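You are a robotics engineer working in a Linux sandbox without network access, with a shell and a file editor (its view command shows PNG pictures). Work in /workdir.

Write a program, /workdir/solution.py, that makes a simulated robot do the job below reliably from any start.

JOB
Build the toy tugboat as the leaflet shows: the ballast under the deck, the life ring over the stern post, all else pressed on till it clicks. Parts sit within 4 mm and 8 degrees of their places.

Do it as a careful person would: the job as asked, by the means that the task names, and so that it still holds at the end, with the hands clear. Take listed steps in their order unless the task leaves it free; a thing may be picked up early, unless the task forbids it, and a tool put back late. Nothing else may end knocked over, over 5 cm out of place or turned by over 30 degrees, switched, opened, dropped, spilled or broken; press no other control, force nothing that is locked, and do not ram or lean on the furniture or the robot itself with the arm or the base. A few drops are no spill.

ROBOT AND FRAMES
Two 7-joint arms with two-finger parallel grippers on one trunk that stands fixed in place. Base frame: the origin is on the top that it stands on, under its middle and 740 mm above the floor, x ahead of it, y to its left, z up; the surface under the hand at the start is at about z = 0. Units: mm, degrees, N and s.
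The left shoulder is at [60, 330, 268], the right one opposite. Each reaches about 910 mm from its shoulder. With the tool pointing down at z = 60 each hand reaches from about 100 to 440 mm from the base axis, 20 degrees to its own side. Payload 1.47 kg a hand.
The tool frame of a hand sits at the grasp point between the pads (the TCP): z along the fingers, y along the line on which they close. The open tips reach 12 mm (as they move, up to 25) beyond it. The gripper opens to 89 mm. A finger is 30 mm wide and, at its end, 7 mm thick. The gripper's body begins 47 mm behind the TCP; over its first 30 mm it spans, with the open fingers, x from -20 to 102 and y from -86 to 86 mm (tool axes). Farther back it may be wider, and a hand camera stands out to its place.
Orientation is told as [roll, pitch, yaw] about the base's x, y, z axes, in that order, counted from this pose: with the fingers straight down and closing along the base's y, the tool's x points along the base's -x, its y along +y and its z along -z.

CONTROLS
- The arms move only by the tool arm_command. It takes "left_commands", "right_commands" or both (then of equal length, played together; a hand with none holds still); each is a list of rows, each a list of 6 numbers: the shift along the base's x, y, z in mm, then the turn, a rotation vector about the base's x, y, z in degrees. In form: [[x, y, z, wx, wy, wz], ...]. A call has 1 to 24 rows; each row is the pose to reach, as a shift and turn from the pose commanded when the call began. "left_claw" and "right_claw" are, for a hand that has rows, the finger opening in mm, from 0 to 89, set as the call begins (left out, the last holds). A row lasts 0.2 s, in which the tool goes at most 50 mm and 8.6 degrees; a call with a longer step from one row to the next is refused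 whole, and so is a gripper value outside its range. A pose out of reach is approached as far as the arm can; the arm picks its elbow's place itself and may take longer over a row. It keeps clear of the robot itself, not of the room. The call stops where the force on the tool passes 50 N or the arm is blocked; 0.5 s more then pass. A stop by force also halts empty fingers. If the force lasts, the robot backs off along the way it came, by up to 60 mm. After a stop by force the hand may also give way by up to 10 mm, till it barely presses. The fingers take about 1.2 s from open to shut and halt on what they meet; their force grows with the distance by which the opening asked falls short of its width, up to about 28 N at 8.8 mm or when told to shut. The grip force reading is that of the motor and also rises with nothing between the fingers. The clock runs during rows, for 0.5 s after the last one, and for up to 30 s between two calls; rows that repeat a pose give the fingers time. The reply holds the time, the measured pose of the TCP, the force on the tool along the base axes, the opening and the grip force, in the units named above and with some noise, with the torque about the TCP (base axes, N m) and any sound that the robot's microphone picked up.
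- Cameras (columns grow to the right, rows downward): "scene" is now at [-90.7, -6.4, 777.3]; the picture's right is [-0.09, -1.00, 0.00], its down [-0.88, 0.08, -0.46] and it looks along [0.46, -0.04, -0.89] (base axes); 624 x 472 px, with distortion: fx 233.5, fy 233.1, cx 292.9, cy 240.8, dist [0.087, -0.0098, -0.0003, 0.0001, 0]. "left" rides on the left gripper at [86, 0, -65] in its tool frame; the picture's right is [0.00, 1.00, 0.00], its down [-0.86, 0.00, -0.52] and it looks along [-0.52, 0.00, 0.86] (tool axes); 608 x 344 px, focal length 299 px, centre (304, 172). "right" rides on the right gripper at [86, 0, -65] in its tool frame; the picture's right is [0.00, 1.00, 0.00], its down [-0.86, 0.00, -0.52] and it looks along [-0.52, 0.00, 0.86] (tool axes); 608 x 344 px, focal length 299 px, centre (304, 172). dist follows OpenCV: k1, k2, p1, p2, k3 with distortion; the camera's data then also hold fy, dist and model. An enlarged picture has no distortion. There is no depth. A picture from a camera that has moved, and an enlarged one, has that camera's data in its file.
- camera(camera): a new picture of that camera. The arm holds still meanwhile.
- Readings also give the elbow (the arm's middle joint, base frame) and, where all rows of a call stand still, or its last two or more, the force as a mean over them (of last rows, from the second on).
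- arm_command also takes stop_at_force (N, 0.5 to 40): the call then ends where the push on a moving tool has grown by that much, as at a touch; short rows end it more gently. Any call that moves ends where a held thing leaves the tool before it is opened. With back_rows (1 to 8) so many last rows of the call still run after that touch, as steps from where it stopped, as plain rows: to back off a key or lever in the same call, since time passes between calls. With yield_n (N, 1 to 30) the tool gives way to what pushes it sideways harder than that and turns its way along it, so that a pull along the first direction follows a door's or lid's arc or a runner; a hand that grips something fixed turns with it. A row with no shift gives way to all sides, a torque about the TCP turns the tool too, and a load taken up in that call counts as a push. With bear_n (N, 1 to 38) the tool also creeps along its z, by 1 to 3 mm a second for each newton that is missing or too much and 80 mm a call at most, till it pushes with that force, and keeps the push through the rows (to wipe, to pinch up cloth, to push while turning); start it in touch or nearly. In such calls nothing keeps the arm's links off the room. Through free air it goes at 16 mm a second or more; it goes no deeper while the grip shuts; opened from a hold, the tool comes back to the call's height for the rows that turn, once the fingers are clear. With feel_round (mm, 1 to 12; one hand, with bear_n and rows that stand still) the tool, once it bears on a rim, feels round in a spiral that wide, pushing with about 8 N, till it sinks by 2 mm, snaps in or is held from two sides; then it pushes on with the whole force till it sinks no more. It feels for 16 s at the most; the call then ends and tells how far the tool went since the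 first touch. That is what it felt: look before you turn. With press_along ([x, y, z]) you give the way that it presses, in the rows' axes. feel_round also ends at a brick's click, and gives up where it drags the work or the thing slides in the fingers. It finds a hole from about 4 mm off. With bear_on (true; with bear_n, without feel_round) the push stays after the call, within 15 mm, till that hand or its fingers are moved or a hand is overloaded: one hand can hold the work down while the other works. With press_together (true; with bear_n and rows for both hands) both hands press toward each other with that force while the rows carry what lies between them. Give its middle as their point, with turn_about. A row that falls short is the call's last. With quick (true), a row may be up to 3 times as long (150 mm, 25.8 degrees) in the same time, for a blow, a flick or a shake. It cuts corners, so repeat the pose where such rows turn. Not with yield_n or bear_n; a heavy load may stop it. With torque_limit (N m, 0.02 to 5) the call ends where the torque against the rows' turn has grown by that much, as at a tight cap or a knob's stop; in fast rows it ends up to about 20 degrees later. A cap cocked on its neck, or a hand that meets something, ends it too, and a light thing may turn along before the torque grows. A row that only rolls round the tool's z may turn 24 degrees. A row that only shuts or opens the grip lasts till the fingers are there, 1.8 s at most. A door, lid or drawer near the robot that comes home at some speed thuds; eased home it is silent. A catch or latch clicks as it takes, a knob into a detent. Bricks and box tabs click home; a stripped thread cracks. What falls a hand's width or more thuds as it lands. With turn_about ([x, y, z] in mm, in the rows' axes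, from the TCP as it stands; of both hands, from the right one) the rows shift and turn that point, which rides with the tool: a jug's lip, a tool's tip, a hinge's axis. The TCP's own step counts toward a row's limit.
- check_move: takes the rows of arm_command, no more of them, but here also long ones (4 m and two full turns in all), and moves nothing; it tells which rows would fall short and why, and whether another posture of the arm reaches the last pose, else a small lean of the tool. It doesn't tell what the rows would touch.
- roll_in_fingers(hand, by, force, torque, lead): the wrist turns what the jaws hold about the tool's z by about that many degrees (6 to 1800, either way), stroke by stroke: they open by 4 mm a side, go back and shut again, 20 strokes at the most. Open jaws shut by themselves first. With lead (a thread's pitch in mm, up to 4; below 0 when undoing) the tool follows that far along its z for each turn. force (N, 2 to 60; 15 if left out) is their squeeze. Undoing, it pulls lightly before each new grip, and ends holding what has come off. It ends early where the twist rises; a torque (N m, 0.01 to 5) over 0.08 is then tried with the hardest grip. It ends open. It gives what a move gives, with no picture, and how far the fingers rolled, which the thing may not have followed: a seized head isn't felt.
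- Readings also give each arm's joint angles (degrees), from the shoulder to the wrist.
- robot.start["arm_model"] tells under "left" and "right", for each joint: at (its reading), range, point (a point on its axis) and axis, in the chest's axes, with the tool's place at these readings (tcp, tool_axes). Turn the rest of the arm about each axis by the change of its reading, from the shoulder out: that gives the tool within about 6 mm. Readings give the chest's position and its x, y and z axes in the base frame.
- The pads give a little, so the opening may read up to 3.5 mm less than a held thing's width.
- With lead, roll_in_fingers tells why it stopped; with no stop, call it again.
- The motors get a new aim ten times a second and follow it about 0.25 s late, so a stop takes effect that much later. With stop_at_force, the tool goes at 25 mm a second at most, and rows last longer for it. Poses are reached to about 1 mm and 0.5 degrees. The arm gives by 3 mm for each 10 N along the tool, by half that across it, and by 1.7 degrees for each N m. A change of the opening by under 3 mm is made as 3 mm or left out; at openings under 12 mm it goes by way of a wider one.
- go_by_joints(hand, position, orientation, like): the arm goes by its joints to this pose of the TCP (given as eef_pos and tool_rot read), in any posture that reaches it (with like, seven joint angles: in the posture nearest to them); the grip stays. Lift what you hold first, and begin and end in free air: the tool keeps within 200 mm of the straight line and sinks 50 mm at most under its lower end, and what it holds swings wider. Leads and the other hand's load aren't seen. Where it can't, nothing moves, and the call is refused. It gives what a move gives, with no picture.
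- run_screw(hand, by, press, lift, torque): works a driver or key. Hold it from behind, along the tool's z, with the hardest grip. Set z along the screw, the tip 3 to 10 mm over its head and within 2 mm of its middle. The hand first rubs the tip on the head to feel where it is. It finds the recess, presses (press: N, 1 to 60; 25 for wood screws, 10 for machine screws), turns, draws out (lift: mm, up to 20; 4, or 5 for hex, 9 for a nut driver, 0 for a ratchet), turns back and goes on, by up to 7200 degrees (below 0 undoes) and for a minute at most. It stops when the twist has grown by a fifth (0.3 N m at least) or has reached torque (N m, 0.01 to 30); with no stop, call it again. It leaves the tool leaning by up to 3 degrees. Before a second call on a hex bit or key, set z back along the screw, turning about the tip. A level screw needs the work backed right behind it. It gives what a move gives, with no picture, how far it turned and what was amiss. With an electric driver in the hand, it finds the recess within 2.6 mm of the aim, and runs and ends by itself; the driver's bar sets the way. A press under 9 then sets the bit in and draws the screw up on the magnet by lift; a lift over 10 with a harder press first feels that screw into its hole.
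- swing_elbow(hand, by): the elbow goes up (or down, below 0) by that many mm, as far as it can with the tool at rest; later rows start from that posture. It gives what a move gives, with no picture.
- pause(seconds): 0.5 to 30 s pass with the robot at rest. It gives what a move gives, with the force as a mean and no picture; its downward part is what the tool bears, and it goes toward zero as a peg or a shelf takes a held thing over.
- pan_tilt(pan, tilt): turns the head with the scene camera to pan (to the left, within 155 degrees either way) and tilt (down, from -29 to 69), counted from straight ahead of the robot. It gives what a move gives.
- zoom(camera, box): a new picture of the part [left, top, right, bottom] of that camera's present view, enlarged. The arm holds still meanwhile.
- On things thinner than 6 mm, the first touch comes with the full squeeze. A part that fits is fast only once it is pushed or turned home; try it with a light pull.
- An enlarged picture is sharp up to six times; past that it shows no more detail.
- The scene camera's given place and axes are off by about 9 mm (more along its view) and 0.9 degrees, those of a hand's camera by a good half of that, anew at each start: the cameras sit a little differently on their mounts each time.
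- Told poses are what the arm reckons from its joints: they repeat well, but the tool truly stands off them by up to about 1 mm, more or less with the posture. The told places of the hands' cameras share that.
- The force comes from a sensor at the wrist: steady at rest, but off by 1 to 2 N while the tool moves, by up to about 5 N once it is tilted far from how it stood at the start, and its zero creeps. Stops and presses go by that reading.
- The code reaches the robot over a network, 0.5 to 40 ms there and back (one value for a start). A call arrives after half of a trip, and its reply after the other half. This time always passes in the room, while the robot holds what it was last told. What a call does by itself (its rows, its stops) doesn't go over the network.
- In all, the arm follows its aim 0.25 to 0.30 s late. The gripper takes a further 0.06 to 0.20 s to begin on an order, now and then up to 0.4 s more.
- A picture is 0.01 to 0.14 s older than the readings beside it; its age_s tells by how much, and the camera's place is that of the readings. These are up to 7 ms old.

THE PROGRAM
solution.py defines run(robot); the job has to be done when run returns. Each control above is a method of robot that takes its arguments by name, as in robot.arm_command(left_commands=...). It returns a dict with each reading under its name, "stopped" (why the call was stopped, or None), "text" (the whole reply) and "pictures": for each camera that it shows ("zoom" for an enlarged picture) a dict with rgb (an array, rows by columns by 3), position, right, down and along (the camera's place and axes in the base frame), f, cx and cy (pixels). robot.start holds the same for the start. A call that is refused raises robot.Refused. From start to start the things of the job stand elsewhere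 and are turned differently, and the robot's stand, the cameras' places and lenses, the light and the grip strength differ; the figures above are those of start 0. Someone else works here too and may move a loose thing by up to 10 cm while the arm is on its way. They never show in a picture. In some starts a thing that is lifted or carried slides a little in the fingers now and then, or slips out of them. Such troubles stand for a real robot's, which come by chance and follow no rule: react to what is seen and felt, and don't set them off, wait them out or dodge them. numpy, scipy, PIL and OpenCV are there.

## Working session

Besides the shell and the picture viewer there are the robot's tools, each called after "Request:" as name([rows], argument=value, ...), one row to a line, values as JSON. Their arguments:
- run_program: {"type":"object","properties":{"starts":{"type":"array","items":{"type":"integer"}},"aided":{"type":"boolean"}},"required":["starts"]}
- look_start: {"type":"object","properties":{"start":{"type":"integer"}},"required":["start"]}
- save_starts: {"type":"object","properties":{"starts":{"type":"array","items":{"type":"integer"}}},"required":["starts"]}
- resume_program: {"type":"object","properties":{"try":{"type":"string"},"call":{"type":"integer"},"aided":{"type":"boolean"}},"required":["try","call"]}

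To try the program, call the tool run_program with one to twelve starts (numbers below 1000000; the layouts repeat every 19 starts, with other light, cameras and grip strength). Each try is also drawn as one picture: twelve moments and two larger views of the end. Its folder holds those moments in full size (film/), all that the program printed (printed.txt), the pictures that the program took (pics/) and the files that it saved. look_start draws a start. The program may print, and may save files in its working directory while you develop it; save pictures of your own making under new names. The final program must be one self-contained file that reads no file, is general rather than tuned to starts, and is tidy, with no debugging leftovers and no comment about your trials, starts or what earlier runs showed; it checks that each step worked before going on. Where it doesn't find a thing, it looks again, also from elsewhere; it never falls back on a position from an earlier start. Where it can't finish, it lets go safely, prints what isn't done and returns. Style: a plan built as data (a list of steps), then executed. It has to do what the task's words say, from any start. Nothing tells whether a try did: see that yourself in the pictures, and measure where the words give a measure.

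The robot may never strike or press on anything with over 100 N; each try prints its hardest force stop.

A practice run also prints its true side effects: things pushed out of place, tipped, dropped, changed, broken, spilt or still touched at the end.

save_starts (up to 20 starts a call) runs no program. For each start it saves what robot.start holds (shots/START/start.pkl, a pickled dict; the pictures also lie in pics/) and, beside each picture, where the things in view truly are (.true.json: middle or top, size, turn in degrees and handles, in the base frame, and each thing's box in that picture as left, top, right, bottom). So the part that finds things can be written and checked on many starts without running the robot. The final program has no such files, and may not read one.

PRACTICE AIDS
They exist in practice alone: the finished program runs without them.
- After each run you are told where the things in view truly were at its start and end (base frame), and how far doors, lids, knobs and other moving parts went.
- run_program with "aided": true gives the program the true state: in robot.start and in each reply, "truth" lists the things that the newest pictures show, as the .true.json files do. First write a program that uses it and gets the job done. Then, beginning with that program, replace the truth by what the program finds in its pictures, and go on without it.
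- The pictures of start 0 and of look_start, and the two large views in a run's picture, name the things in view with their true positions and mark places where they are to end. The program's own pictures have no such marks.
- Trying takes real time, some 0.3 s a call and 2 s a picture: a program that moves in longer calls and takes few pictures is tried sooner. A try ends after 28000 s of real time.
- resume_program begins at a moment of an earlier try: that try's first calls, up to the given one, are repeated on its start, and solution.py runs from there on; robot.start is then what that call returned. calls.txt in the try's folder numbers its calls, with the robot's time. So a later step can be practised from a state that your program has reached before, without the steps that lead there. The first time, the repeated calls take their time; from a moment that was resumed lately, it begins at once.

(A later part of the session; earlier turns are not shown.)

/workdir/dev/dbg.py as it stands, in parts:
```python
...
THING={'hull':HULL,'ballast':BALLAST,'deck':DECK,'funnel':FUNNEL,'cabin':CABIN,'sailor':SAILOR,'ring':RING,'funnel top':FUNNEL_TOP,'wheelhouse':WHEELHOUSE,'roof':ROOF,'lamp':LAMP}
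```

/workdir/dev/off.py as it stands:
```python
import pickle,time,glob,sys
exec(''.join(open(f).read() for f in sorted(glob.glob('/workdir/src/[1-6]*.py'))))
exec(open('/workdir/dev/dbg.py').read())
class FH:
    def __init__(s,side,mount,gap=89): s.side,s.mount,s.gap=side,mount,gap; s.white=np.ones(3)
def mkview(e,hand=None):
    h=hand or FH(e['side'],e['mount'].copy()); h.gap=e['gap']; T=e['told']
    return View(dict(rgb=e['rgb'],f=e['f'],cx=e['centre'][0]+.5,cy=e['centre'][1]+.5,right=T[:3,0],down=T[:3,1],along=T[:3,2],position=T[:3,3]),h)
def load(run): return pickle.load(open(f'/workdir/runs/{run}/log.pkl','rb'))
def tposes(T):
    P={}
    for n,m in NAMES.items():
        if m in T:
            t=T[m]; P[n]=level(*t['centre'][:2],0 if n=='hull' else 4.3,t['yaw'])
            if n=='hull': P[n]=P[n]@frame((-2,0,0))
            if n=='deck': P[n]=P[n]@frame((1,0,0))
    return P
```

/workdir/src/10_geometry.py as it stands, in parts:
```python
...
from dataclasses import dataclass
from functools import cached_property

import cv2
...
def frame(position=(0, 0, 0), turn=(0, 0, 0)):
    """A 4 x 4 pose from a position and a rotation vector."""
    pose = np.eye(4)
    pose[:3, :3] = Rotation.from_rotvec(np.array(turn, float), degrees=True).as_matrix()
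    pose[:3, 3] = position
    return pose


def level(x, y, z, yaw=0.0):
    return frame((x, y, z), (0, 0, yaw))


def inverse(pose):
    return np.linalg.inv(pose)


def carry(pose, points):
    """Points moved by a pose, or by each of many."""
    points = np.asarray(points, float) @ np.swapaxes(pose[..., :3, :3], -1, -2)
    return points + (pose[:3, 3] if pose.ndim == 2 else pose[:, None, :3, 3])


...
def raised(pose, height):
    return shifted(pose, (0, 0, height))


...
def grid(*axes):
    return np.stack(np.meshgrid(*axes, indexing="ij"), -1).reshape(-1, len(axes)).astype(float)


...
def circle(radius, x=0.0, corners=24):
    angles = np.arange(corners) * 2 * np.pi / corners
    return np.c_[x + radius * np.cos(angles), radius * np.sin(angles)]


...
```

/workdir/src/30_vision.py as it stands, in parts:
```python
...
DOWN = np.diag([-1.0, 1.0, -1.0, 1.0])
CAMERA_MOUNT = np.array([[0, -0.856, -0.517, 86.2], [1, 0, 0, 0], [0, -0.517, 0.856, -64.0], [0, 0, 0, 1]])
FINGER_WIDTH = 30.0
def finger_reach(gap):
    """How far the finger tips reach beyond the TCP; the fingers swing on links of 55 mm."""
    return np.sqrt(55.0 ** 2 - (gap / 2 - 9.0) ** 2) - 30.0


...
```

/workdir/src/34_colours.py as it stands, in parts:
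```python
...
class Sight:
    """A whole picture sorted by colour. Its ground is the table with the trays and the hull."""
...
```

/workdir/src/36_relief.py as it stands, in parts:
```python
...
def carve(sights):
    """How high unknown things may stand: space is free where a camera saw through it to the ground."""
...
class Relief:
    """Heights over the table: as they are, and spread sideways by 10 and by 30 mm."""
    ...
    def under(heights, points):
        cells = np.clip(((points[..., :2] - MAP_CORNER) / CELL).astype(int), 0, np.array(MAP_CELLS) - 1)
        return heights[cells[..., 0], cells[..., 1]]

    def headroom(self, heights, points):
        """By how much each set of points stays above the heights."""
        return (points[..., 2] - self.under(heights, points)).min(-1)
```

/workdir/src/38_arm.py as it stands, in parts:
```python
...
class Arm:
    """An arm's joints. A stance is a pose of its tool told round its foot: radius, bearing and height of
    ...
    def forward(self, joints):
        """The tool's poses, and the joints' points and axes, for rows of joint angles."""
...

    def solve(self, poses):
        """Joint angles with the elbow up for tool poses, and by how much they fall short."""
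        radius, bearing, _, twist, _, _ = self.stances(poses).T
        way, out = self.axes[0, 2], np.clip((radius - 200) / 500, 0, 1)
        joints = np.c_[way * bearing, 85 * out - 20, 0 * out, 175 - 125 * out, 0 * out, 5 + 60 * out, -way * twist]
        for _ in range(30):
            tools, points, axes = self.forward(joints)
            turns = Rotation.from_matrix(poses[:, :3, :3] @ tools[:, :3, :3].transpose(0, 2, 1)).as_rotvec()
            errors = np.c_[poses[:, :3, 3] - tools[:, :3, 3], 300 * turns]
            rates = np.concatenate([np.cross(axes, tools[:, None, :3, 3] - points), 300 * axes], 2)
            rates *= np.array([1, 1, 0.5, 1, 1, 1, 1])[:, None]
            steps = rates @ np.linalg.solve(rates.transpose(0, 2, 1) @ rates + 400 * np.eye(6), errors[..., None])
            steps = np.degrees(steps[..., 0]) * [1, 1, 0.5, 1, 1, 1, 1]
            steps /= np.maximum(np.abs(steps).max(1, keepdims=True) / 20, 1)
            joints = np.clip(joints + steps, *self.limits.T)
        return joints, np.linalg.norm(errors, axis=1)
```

View /workdir/pics/a.png

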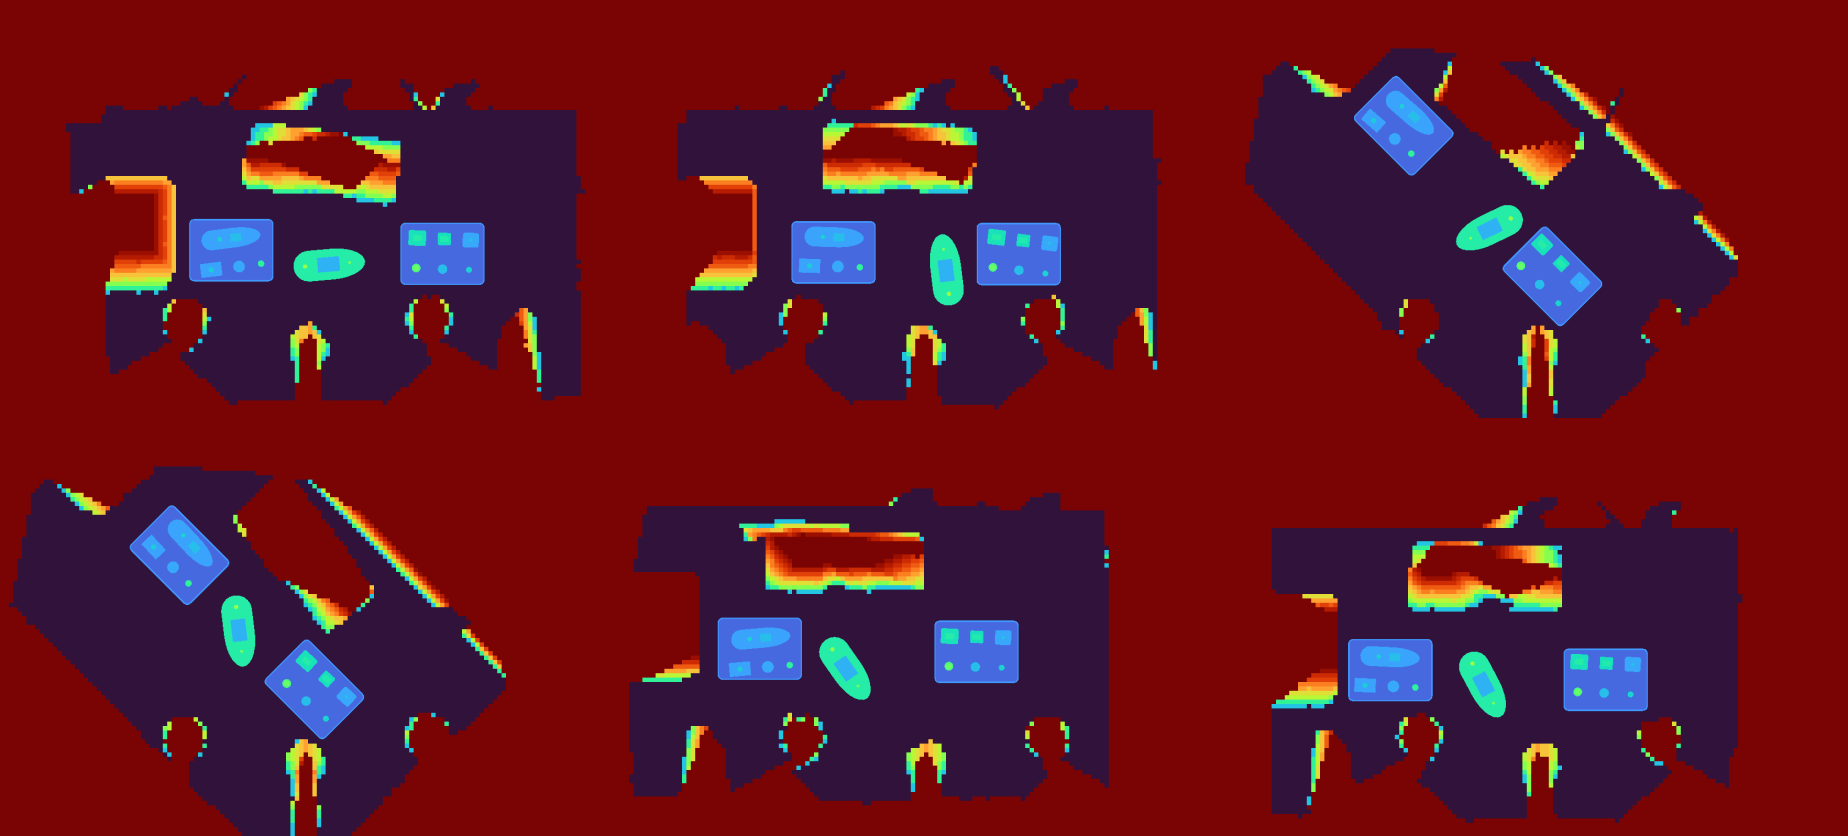

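```bash
cd /workdir && cat > src/42_planning.py <<'E'

# ---------------------------------------------------------------- choosing grasps and ways

OPEN_BY = 10.0    # how much wider than a part the fingers stand on their way to it
TILTS = (0, 7, 14, 21, 28, 45, 60, 75, 90, 105, 120, 135, 150, 165, 180)


@lru_cache(None)
def finger_points(gap, margin):
    """Points on both fingers, from closed on `gap` to opened a little, in the tool's frame."""
    back, x, out, side = grid((0, 4, 9, 15, 22, 30, 40), np.linspace(-1, 1, 9), (0, 0.5, 1), (-1, 1)).T
    y = gap / 2 + out * (OPEN_BY / 2 + 7 + 0.4 * back + margin)
    return np.c_[x * (FINGER_WIDTH / 2 + margin), side * y, finger_reach(gap) - back]


@lru_cache(None)
def body_points(gap):
    """Points on the gripper's links, body and camera and on the wrist, in the tool's frame."""
    half = max(58.0, (gap + OPEN_BY) / 2 + 42)
    return np.vstack([grid((-15, 15), (-half + 14, -gap / 2 - 12, gap / 2 + 12, half - 14), (-28,)),
                      grid((-20, 0, 20), np.linspace(-half, half, 11), (-47, -77)),
                      grid((40, 56, 72, 88, 104), (-30, -10, 10, 30), (-45, -72, -100)),
                      *(np.c_[circle(45, corners=14), np.full(14, z)] for z in (-100, -135, -170, -210, -250))])


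def strain(arm, poses, gap, relief):
    """How ill poses suit an arm with its fingers `gap` apart: without end where it falls short or hits a thing."""
    fingers, body = carry(poses, finger_points(gap, 1.0)), carry(poses, body_points(gap))
    free = (relief.headroom(relief.exact, fingers) > 0.4) & (relief.headroom(relief.spread, body) > 5)
    costs = np.full(len(poses), np.inf)
    if not free.any():
        return costs
    poses, body = poses[free], body[free]
    joints, shortfall = arm.solve(poses)
    radius = arm.stances(poses)[:, 0]
    slack = np.minimum(joints - arm.limits[:, 0], arm.limits[:, 1] - joints)
    other_foot = np.linalg.norm(poses[:, :2, 3] - arm.foot[:2] * [1, -1], axis=1)
    cost = (0.08 * np.degrees(np.arccos(np.clip(-poses[:, 2, 2], -1, 1))) + 0.5 * (joints[:, 6] / 90) ** 2
            + np.maximum(radius - 580, 0) / 60 + np.maximum(240 - other_foot, 0) / 20
            + np.maximum(8 - slack[:, :6].min(1), 0) / 3
            + 1.5 * (relief.headroom(relief.exact, carry(poses, finger_points(gap, 4.0))) < 0)
            + 1.5 * (relief.headroom(relief.wide, body) < 15))
    clear = relief.headroom(relief.wide, arm.forearm(joints)) > 55
    costs[free] = np.where((shortfall < 1) & (slack[:, 6] > 12) & clear, cost, np.inf)
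    return costs


@lru_cache(None)
def pad_place(part, grip, tilt):
    """Where the finger tips go on a grip's strip for a tilted tool, as (sideways, height), and how long a
    stretch of the strip the pads then cover. Their corners stay off whatever the part could rest on."""
    sine, cosine = np.sin(np.radians(tilt)), np.cos(np.radians(tilt))
    ahead, across = np.array([sine, -cosine]), np.array([cosine, sine])
    rise = FINGER_WIDTH / 2 * abs(sine)
    tips = grid(np.arange(-16, 17), grip.low + rise + np.arange(-24, grip.high - grip.low + 12))
    corners = tips[:, None] + np.outer((-0.5, 0.5), FINGER_WIDTH * across)
    allowed = np.ones(len(tips), bool)
    if abs(tilt) <= 90:
        allowed &= corners[..., 1].min(1) >= grip.low - 0.01
    if abs(tilt) > 90:
        allowed &= corners[..., 1].max(1) <= part.height - 1
    if 30 < abs(tilt) < 150:
        allowed &= (np.sign(tilt) * corners[..., 0]).max(1) <= np.abs(part.points[:, :2]).max(0).min() - 1
    strip = grid((0,), np.arange(grip.low + 0.25, grip.high, 0.5)) - tips[:, None]
    depth, side = -strip @ ahead, strip @ across
    covered = (depth >= 4 * sine ** 2) & (depth <= 30) & (np.abs(side) <= 11)
    stretch = np.minimum(0.5 * covered.sum(1), 16) * allowed
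    best = np.argmax(stretch - 0.04 * (np.abs(side) * covered).max(1) - 0.03 * (depth * covered).max(1))
    return tips[best], stretch[best]


@dataclass(frozen=True, eq=False)
class Grasp:
    tool: np.ndarray    # the tool's pose in the part's frame
    width: float
    cost: float


@lru_cache(None)
def grasps_of(part):
    grasps = []
    for grip, tilt in product(part.grips, sorted({*TILTS, *(-tilt for tilt in TILTS[:-1])})):
        (sideways, height), stretch = pad_place(part, grip, tilt)
        tool = frame((sideways, 0, height), (0, -tilt, 0)) @ DOWN @ frame((0, 0, -finger_reach(grip.width)))
        if stretch >= 3.5:
            cost = 0.2 * (min(16, grip.high - grip.low) - stretch)
            grasps += [Grasp(level(grip.x, 0, 0, yaw) @ tool, grip.width, cost) for yaw in grip.yaws]
    return grasps


def grasp_strains(arm, grasps, poses, relief):
    """The strain of each grasp on a part in the pose that goes with it."""
    tools = poses @ np.array([grasp.tool for grasp in grasps])
    widths, costs = np.array([grasp.width for grasp in grasps]), np.full(len(grasps), np.inf)
    sensible = (tools[:, 2, 2] < -0.05) & (np.abs(tools[:, 2, 1]) < 0.4)
    for width in set(widths[sensible]):
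        chosen = sensible & (widths == width)
        costs[chosen] = strain(arm, tools[chosen], width, relief) + 10 * np.abs(tools[chosen, 2, 1])
    return costs


def transfers(arm, grasps, costs, goals, relief):
    """The best ways for grasps to put a part at one of the goals, as (cost, grasp, the part's pose)."""
    goals, able = np.array(goals), np.flatnonzero(np.isfinite(costs))
    pairs = grid(able, range(len(goals))).astype(int)
    if not len(pairs):
        return []
    tools = goals[pairs[:, 1]] @ np.array([grasp.tool for grasp in grasps])[pairs[:, 0]]
    order = np.argsort(costs[pairs[:, 0]] + 4 * (1 + tools[:, 2, 2]) + (arm.stances(tools)[:, 3] / 130) ** 2)
    found = []
    for batch in np.array_split(pairs[order[:6000]], 1 + min(len(pairs), 6000) // 500):
        totals = costs[batch[:, 0]] + grasp_strains(arm, [grasps[k] for k in batch[:, 0]], goals[batch[:, 1]], relief)
        found += [(total, grasps[k], goals[j]) for total, (k, j) in zip(totals, batch) if total < np.inf]
        if len(found) > 150:
            break
    return found


def routes(arm, start, end, points, relief, floor):
    """Ways from pose to pose on which the tool's points pass over everything and over `floor`; the best first."""
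    first, last = arm.stances(np.array([start, end]))
    t = np.linspace(0, 1, 41)
    line = start[:2, 3] + np.outer(t, end[:2, 3] - start[:2, 3]) - arm.foot[:2]
    straight, found = np.linspace(first, last, len(t)), []
    straight[:, 0], straight[:, 1] = np.hypot(*line.T), np.degrees(np.arctan2(line[:, 1], line[:, 0]))
    for middle_radius in (None, 240, 320, 420, 520):
        stances = straight.copy() if middle_radius is None else np.linspace(first, last, len(t))
        if middle_radius is not None:
            stances[:, 0] += (middle_radius - stances[:, 0]) * np.minimum(1, 1.3 * np.sin(np.pi * t))
        along = np.r_[0, np.cumsum(np.linalg.norm(np.diff(arm.poses(stances)[:, :2, 3], axis=0), axis=1))]
        swept = carry(arm.poses(stances), points)
        needed = stances[:, 2] + (np.maximum(relief.under(relief.spread, swept) + 15, floor) - swept[..., 2]).max(1)
        needed = np.maximum(needed, np.maximum(np.r_[needed[1:], 0], np.r_[0, needed[:-1]]))
        apart = np.abs(along - along[:, None]) + 100 * np.abs(t - t[:, None])
        stances[:, 2] = np.maximum(stances[:, 2], (needed - apart + np.minimum(apart, 30)).max(1))
        joints, shortfall = arm.solve(arm.poses(stances[::2]))
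        if shortfall.max() < 1 and relief.headroom(relief.wide, arm.forearm(joints)).min() > 55:
            fine = np.transpose([np.interp(np.linspace(0, 1, 201), t, column) for column in stances.T])
            found.append((along[-1] + 3 * stances[:, 2].max(), arm.poses(fine)))
    return [way for _, way in sorted(found, key=lambda route: route[0])]


def vantages(arm, point, reach, tilts):
    """Poses of the tool from which its camera has a point before it, `reach` away and clear of the fingers."""
    twist, tilt = grid(np.arange(-150, 151, 15), tilts).T
    poses = arm.poses(np.c_[np.tile(arm.stances(frame(point))[:3], (len(twist), 1)), twist, tilt, 0 * tilt])
    poses[:, :3, 3] -= poses[:, :3, :3] @ carry(CAMERA_MOUNT, (0, -0.1 * reach, reach))
    return poses
E
python3 - <<'E'
s=open('/workdir/src/10_geometry.py').read()
s=s.replace("from functools import cached_property\n","from functools import cached_property, lru_cache\nfrom itertools import product\n")
open('/workdir/src/10_geometry.py','w').write(s)
s=open('/workdir/src/38_arm.py').read()
s=s.replace('''    def solve(self, poses):''','''    def forearm(self, joints):
        """Points along the middle of the arm, from the elbow to the flange."""
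        points = self.forward(joints)[1]
        return np.concatenate([np.linspace(points[:, k], points[:, k + 1], 6, axis=1) for k in (3, 5)], 1)

    def solve(self, poses):''')
open('/workdir/src/38_arm.py','w').write(s)
E
cat > dev/s4.py <<'E'
exec(open('/workdir/dev/off.py').read())
for th in (RING,FUNNEL,BALLAST,LAMP):
    print(th.name,[(t,*[float(x) for x in np.r_[pad_place(th,th.grips[0],t)].round(1)]) for t in TILTS[:10]])
for run in sys.argv[1:]:
    L=load(f'012_start{run}'); T=L[-1]['truth']; P={THING[n]:p for n,p in tposes(T).items()}; A={s:Arm(L[-1]['start'],s) for s in('left','right')}
    S=[Sight(mkview(e)) for e in L[:-1]]; U=carve(S)
    tr=[(TRAY,level(*T[k]['centre'][:2],0,T[k]['yaw'])) for k in T if 'tray' in k]; o=''; t=time.time()
    for th in PARTS:
        R=Relief(U,tr+[(a,p) for a,p in P.items() if a is not th]); G=grasps_of(th); F=[]
        seat=P[HULL]@frame(th.seat)
        for s,arm in A.items():
            c=grasp_strains(arm,G,P[th],R)+[g.cost for g in G]
            F+=[(*f,s) for f in transfers(arm,G,c,[seat@level(0,0,0,y) for y in th.same_at],R)]
        F.sort(key=lambda f:f[0])
        if F:
            c,g,goal,s=F[0]; a,b=A[s].stances(np.array([P[th]@g.tool,goal@g.tool]))
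            pts=np.vstack([finger_points(g.width,1.)[::7],body_points(g.width),carry(inverse(g.tool),th.points)])
            W=routes(A[s],P[th]@g.tool,raised(goal@g.tool,40),pts,R,100)
            o+=f' {th.name[:4]}:{s[0]}{c:.1f}/{a[3]:.0f},{b[3]:.0f},t{a[4]:.0f}/{W[0][:,2,3].max() if W else -1:.0f}'
        else: o+=f' {th.name[:4]}:NONE'
        P[th]=seat
    print(run,o,round(time.time()-t))
E
python3 dev/s4.py 19 20 21 23 24 29 32 33 34 35 36 37
```

```text
life ring [(0, 0.0, 1.2, 6.0), (7, 10.0, 3.0, 5.5), (14, 9.0, 4.8, 4.5), (21, 10.0, 6.6, 4.0), (28, 10.0, 8.2, 3.5), (45, -16.0, -12.2, 0.0), (60, -16.0, -9.8, 0.0), (75, 7.0, 15.7, 1.0), (90, 5.0, 16.2, 2.0), (105, 7.0, -6.3, 2.0)]
funnel [(0, 0.0, 26.0, 16.0), (7, 1.0, 25.8, 16.0), (14, 2.0, 25.6, 16.0), (21, 3.0, 26.4, 16.0), (28, 4.0, 27.0, 16.0), (45, 0.0, 14.6, 12.5), (60, 3.0, 17.0, 13.5), (75, 6.0, 33.5, 16.0), (90, 5.0, 19.0, 16.0), (105, 6.0, 12.5, 16.0)]
ballast [(0, 0.0, 10.0, 7.5), (7, 10.0, 11.8, 7.0), (14, 9.0, 13.6, 6.0), (21, 10.0, 15.4, 5.5), (28, 10.0, 17.0, 5.0), (45, 7.0, 20.6, 1.0), (60, 8.0, 23.0, 2.5), (75, 7.0, 24.5, 2.5), (90, 5.0, 25.0, 3.5), (105, 7.0, 2.5, 2.0)]
lamp [(0, 0.0, 3.0, 12.5), (7, 10.0, 4.8, 12.0), (14, 9.0, 6.6, 11.0), (21, 10.0, 8.4, 10.5), (28, 10.0, 10.0, 10.0), (45, -16.0, -10.4, 0.0), (60, -16.0, -8.0, 0.0), (75, -16.0, -6.5, 0.0), (90, 5.0, 18.0, 8.5), (105, -16.0, -6.5, 0.0)]
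19  ball:r7.0/-70,-56,t0/135 deck:r1.8/29,32,t0/123 funn:r3.5/-1,1,t21/150 cabi:r2.2/80,35,t0/134 sail:l-0.0/0,-14,t0/138 life:r3.5/7,13,t0/133 funn:r5.4/-32,1,t21/158 whee:r2.3/-81,35,t0/143 roof:r0.8/-64,35,t0/160 lamp:r3.7/7,5,t14/176 5
20  ball:l8.4/121,18,t28/139 deck:l3.1/-140,-74,t0/123 funn:l0.0/-4,-2,t0/151 cabi:r0.5/-13,28,t0/134 sail:l0.2/-6,-63,t0/129 life:l1.8/5,-67,t0/135 funn:l0.0/-7,-2,t0/154 whee:r0.6/-16,28,t0/143 roof:l0.5/-62,-70,t0/160 lamp:l1.3/34,5,t7/175 5
21  ball:r8.0/-79,33,t0/135 deck:l3.2/-74,80,t0/123 funn:r2.0/-7,-2,t7/151 cabi:r0.4/52,-55,t0/134 sail:r1.6/-1,-49,t0/129 life:r5.2/-3,-53,t0/135 funn:r4.2/10,-2,t21/158 whee:l2.3/-27,77,t0/143 roof:l4.1/-24,77,t0/160 lamp:r5.0/-6,5,t28/177 4
23  ball:l8.1/30,79,t28/139 deck:l2.1/-58,-11,t0/123 funn:r4.1/1,4,t21/150 cabi:l2.3/-13,-10,t0/134 sail:l0.9/-1,-9,t0/138 life:r3.7/6,15,t0/135 funn:r5.6/-28,4,t21/158 whee:r2.7/-79,39,t0/143 roof:r1.0/-61,39,t0/160 lamp:r3.7/-4,-6,t14/176 5
24  ball:l1.9/-54,64,t0/135 deck:l5.6/46,-25,t14/126 funn:r0.0/6,-3,t0/151 cabi:l0.4/-76,-27,t0/143 sail:l0.0/1,-31,t0/129 life:l1.5/-4,-7,t0/135 funn:r0.0/1,-3,t0/154 whee:r0.2/-16,53,t0/148 roof:l0.3/-58,-27,t0/160 lamp:l0.1/39,3,t0/173 5
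29  ball:r5.5/-76,-87,t0/135 deck:r1.5/23,3,t0/123 funn:r4.9/5,3,t21/150 cabi:l2.9/-8,-46,t0/134 sail:l1.1/12,-42,t0/134 life:r2.1/1,3,t0/133 funn:r5.7/-22,3,t21/158 whee:r3.0/-75,3,t0/143 roof:r2.5/-58,3,t0/160 lamp:r3.7/1,3,t14/176 5
32  ball:l1.9/-57,-57,t0/135 deck:l1.6/43,32,t0/123 funn:l0.0/5,0,t0/151 cabi:r0.3/-10,-55,t0/134 sail:l0.1/-1,40,t0/129 life:l1.6/-7,13,t0/133 funn:l0.0/1,0,t0/154 whee:r0.3/-12,-55,t0/143 roof:l0.3/-56,34,t0/160 lamp:l0.0/25,4,t0/173 6
33  ball:l8.0/18,-5,t28/139 deck:l2.3/-66,-96,t0/123 funn:r4.5/-5,-1,t21/150 cabi:l2.8/-11,87,t0/143 sail:r0.2/1,-62,t0/129 life:r3.8/-1,-27,t0/134 funn:r6.4/-32,-1,t21/158 whee:r4.0/-81,-53,t7/148 roof:r2.0/-64,-53,t0/160 lamp:r3.8/-6,7,t21/177 5
34  ball:l3.4/-38,-23,t0/135 deck:l3.4/70,64,t0/123 funn:l0.0/2,-0,t0/151 cabi:r1.4/45,-37,t0/134 sail:l4.6/-5,68,t14/132 life:l3.7/-7,55,t7/136 funn:l0.0/6,-0,t0/154 whee:l1.2/-32,70,t0/143 roof:l1.1/-28,70,t0/160 lamp:l0.9/-6,-5,t0/173 5
35  ball:l6.5/-24,59,t28/139 deck:l4.0/-105,-47,t0/123 funn:r0.0/1,0,t0/151 cabi:r0.1/44,0,t0/134 sail:r6.2/-73,0,t0/130 life:r8.4/-43,0,t0/135 funn:l1.4/-4,-5,t0/154 whee:l0.2/-27,-44,t0/143 roof:l1.0/-24,-44,t0/160 lamp:r3.8/-2,0,t21/177 6
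36  ball:l8.0/-49,-11,t28/139 deck:l4.9/-115,-104,t0/123 funn:l0.0/-4,-4,t0/151 cabi:r1.0/40,-46,t0/134 sail:r9.4/-22,-51,t0/248 life:l6.5/0,65,t14/138 funn:l2.2/-1,-4,t0/154 whee:l0.8/-24,82,t0/143 roof:l2.4/-22,82,t0/160 lamp:l5.2/61,7,t0/173 5
37  ball:r4.8/-74,41,t0/135 deck:l2.0/-69,68,t0/123 funn:r2.2/2,6,t14/150 cabi:r0.5/81,-47,t0/136 sail:r0.1/5,-41,t0/129 life:r2.1/3,-45,t0/135 funn:r3.3/-5,6,t14/157 whee:r0.6/-83,-47,t0/143 roof:r0.4/-68,-47,t0/160 lamp:r2.5/1,-2,t14/176 5
```

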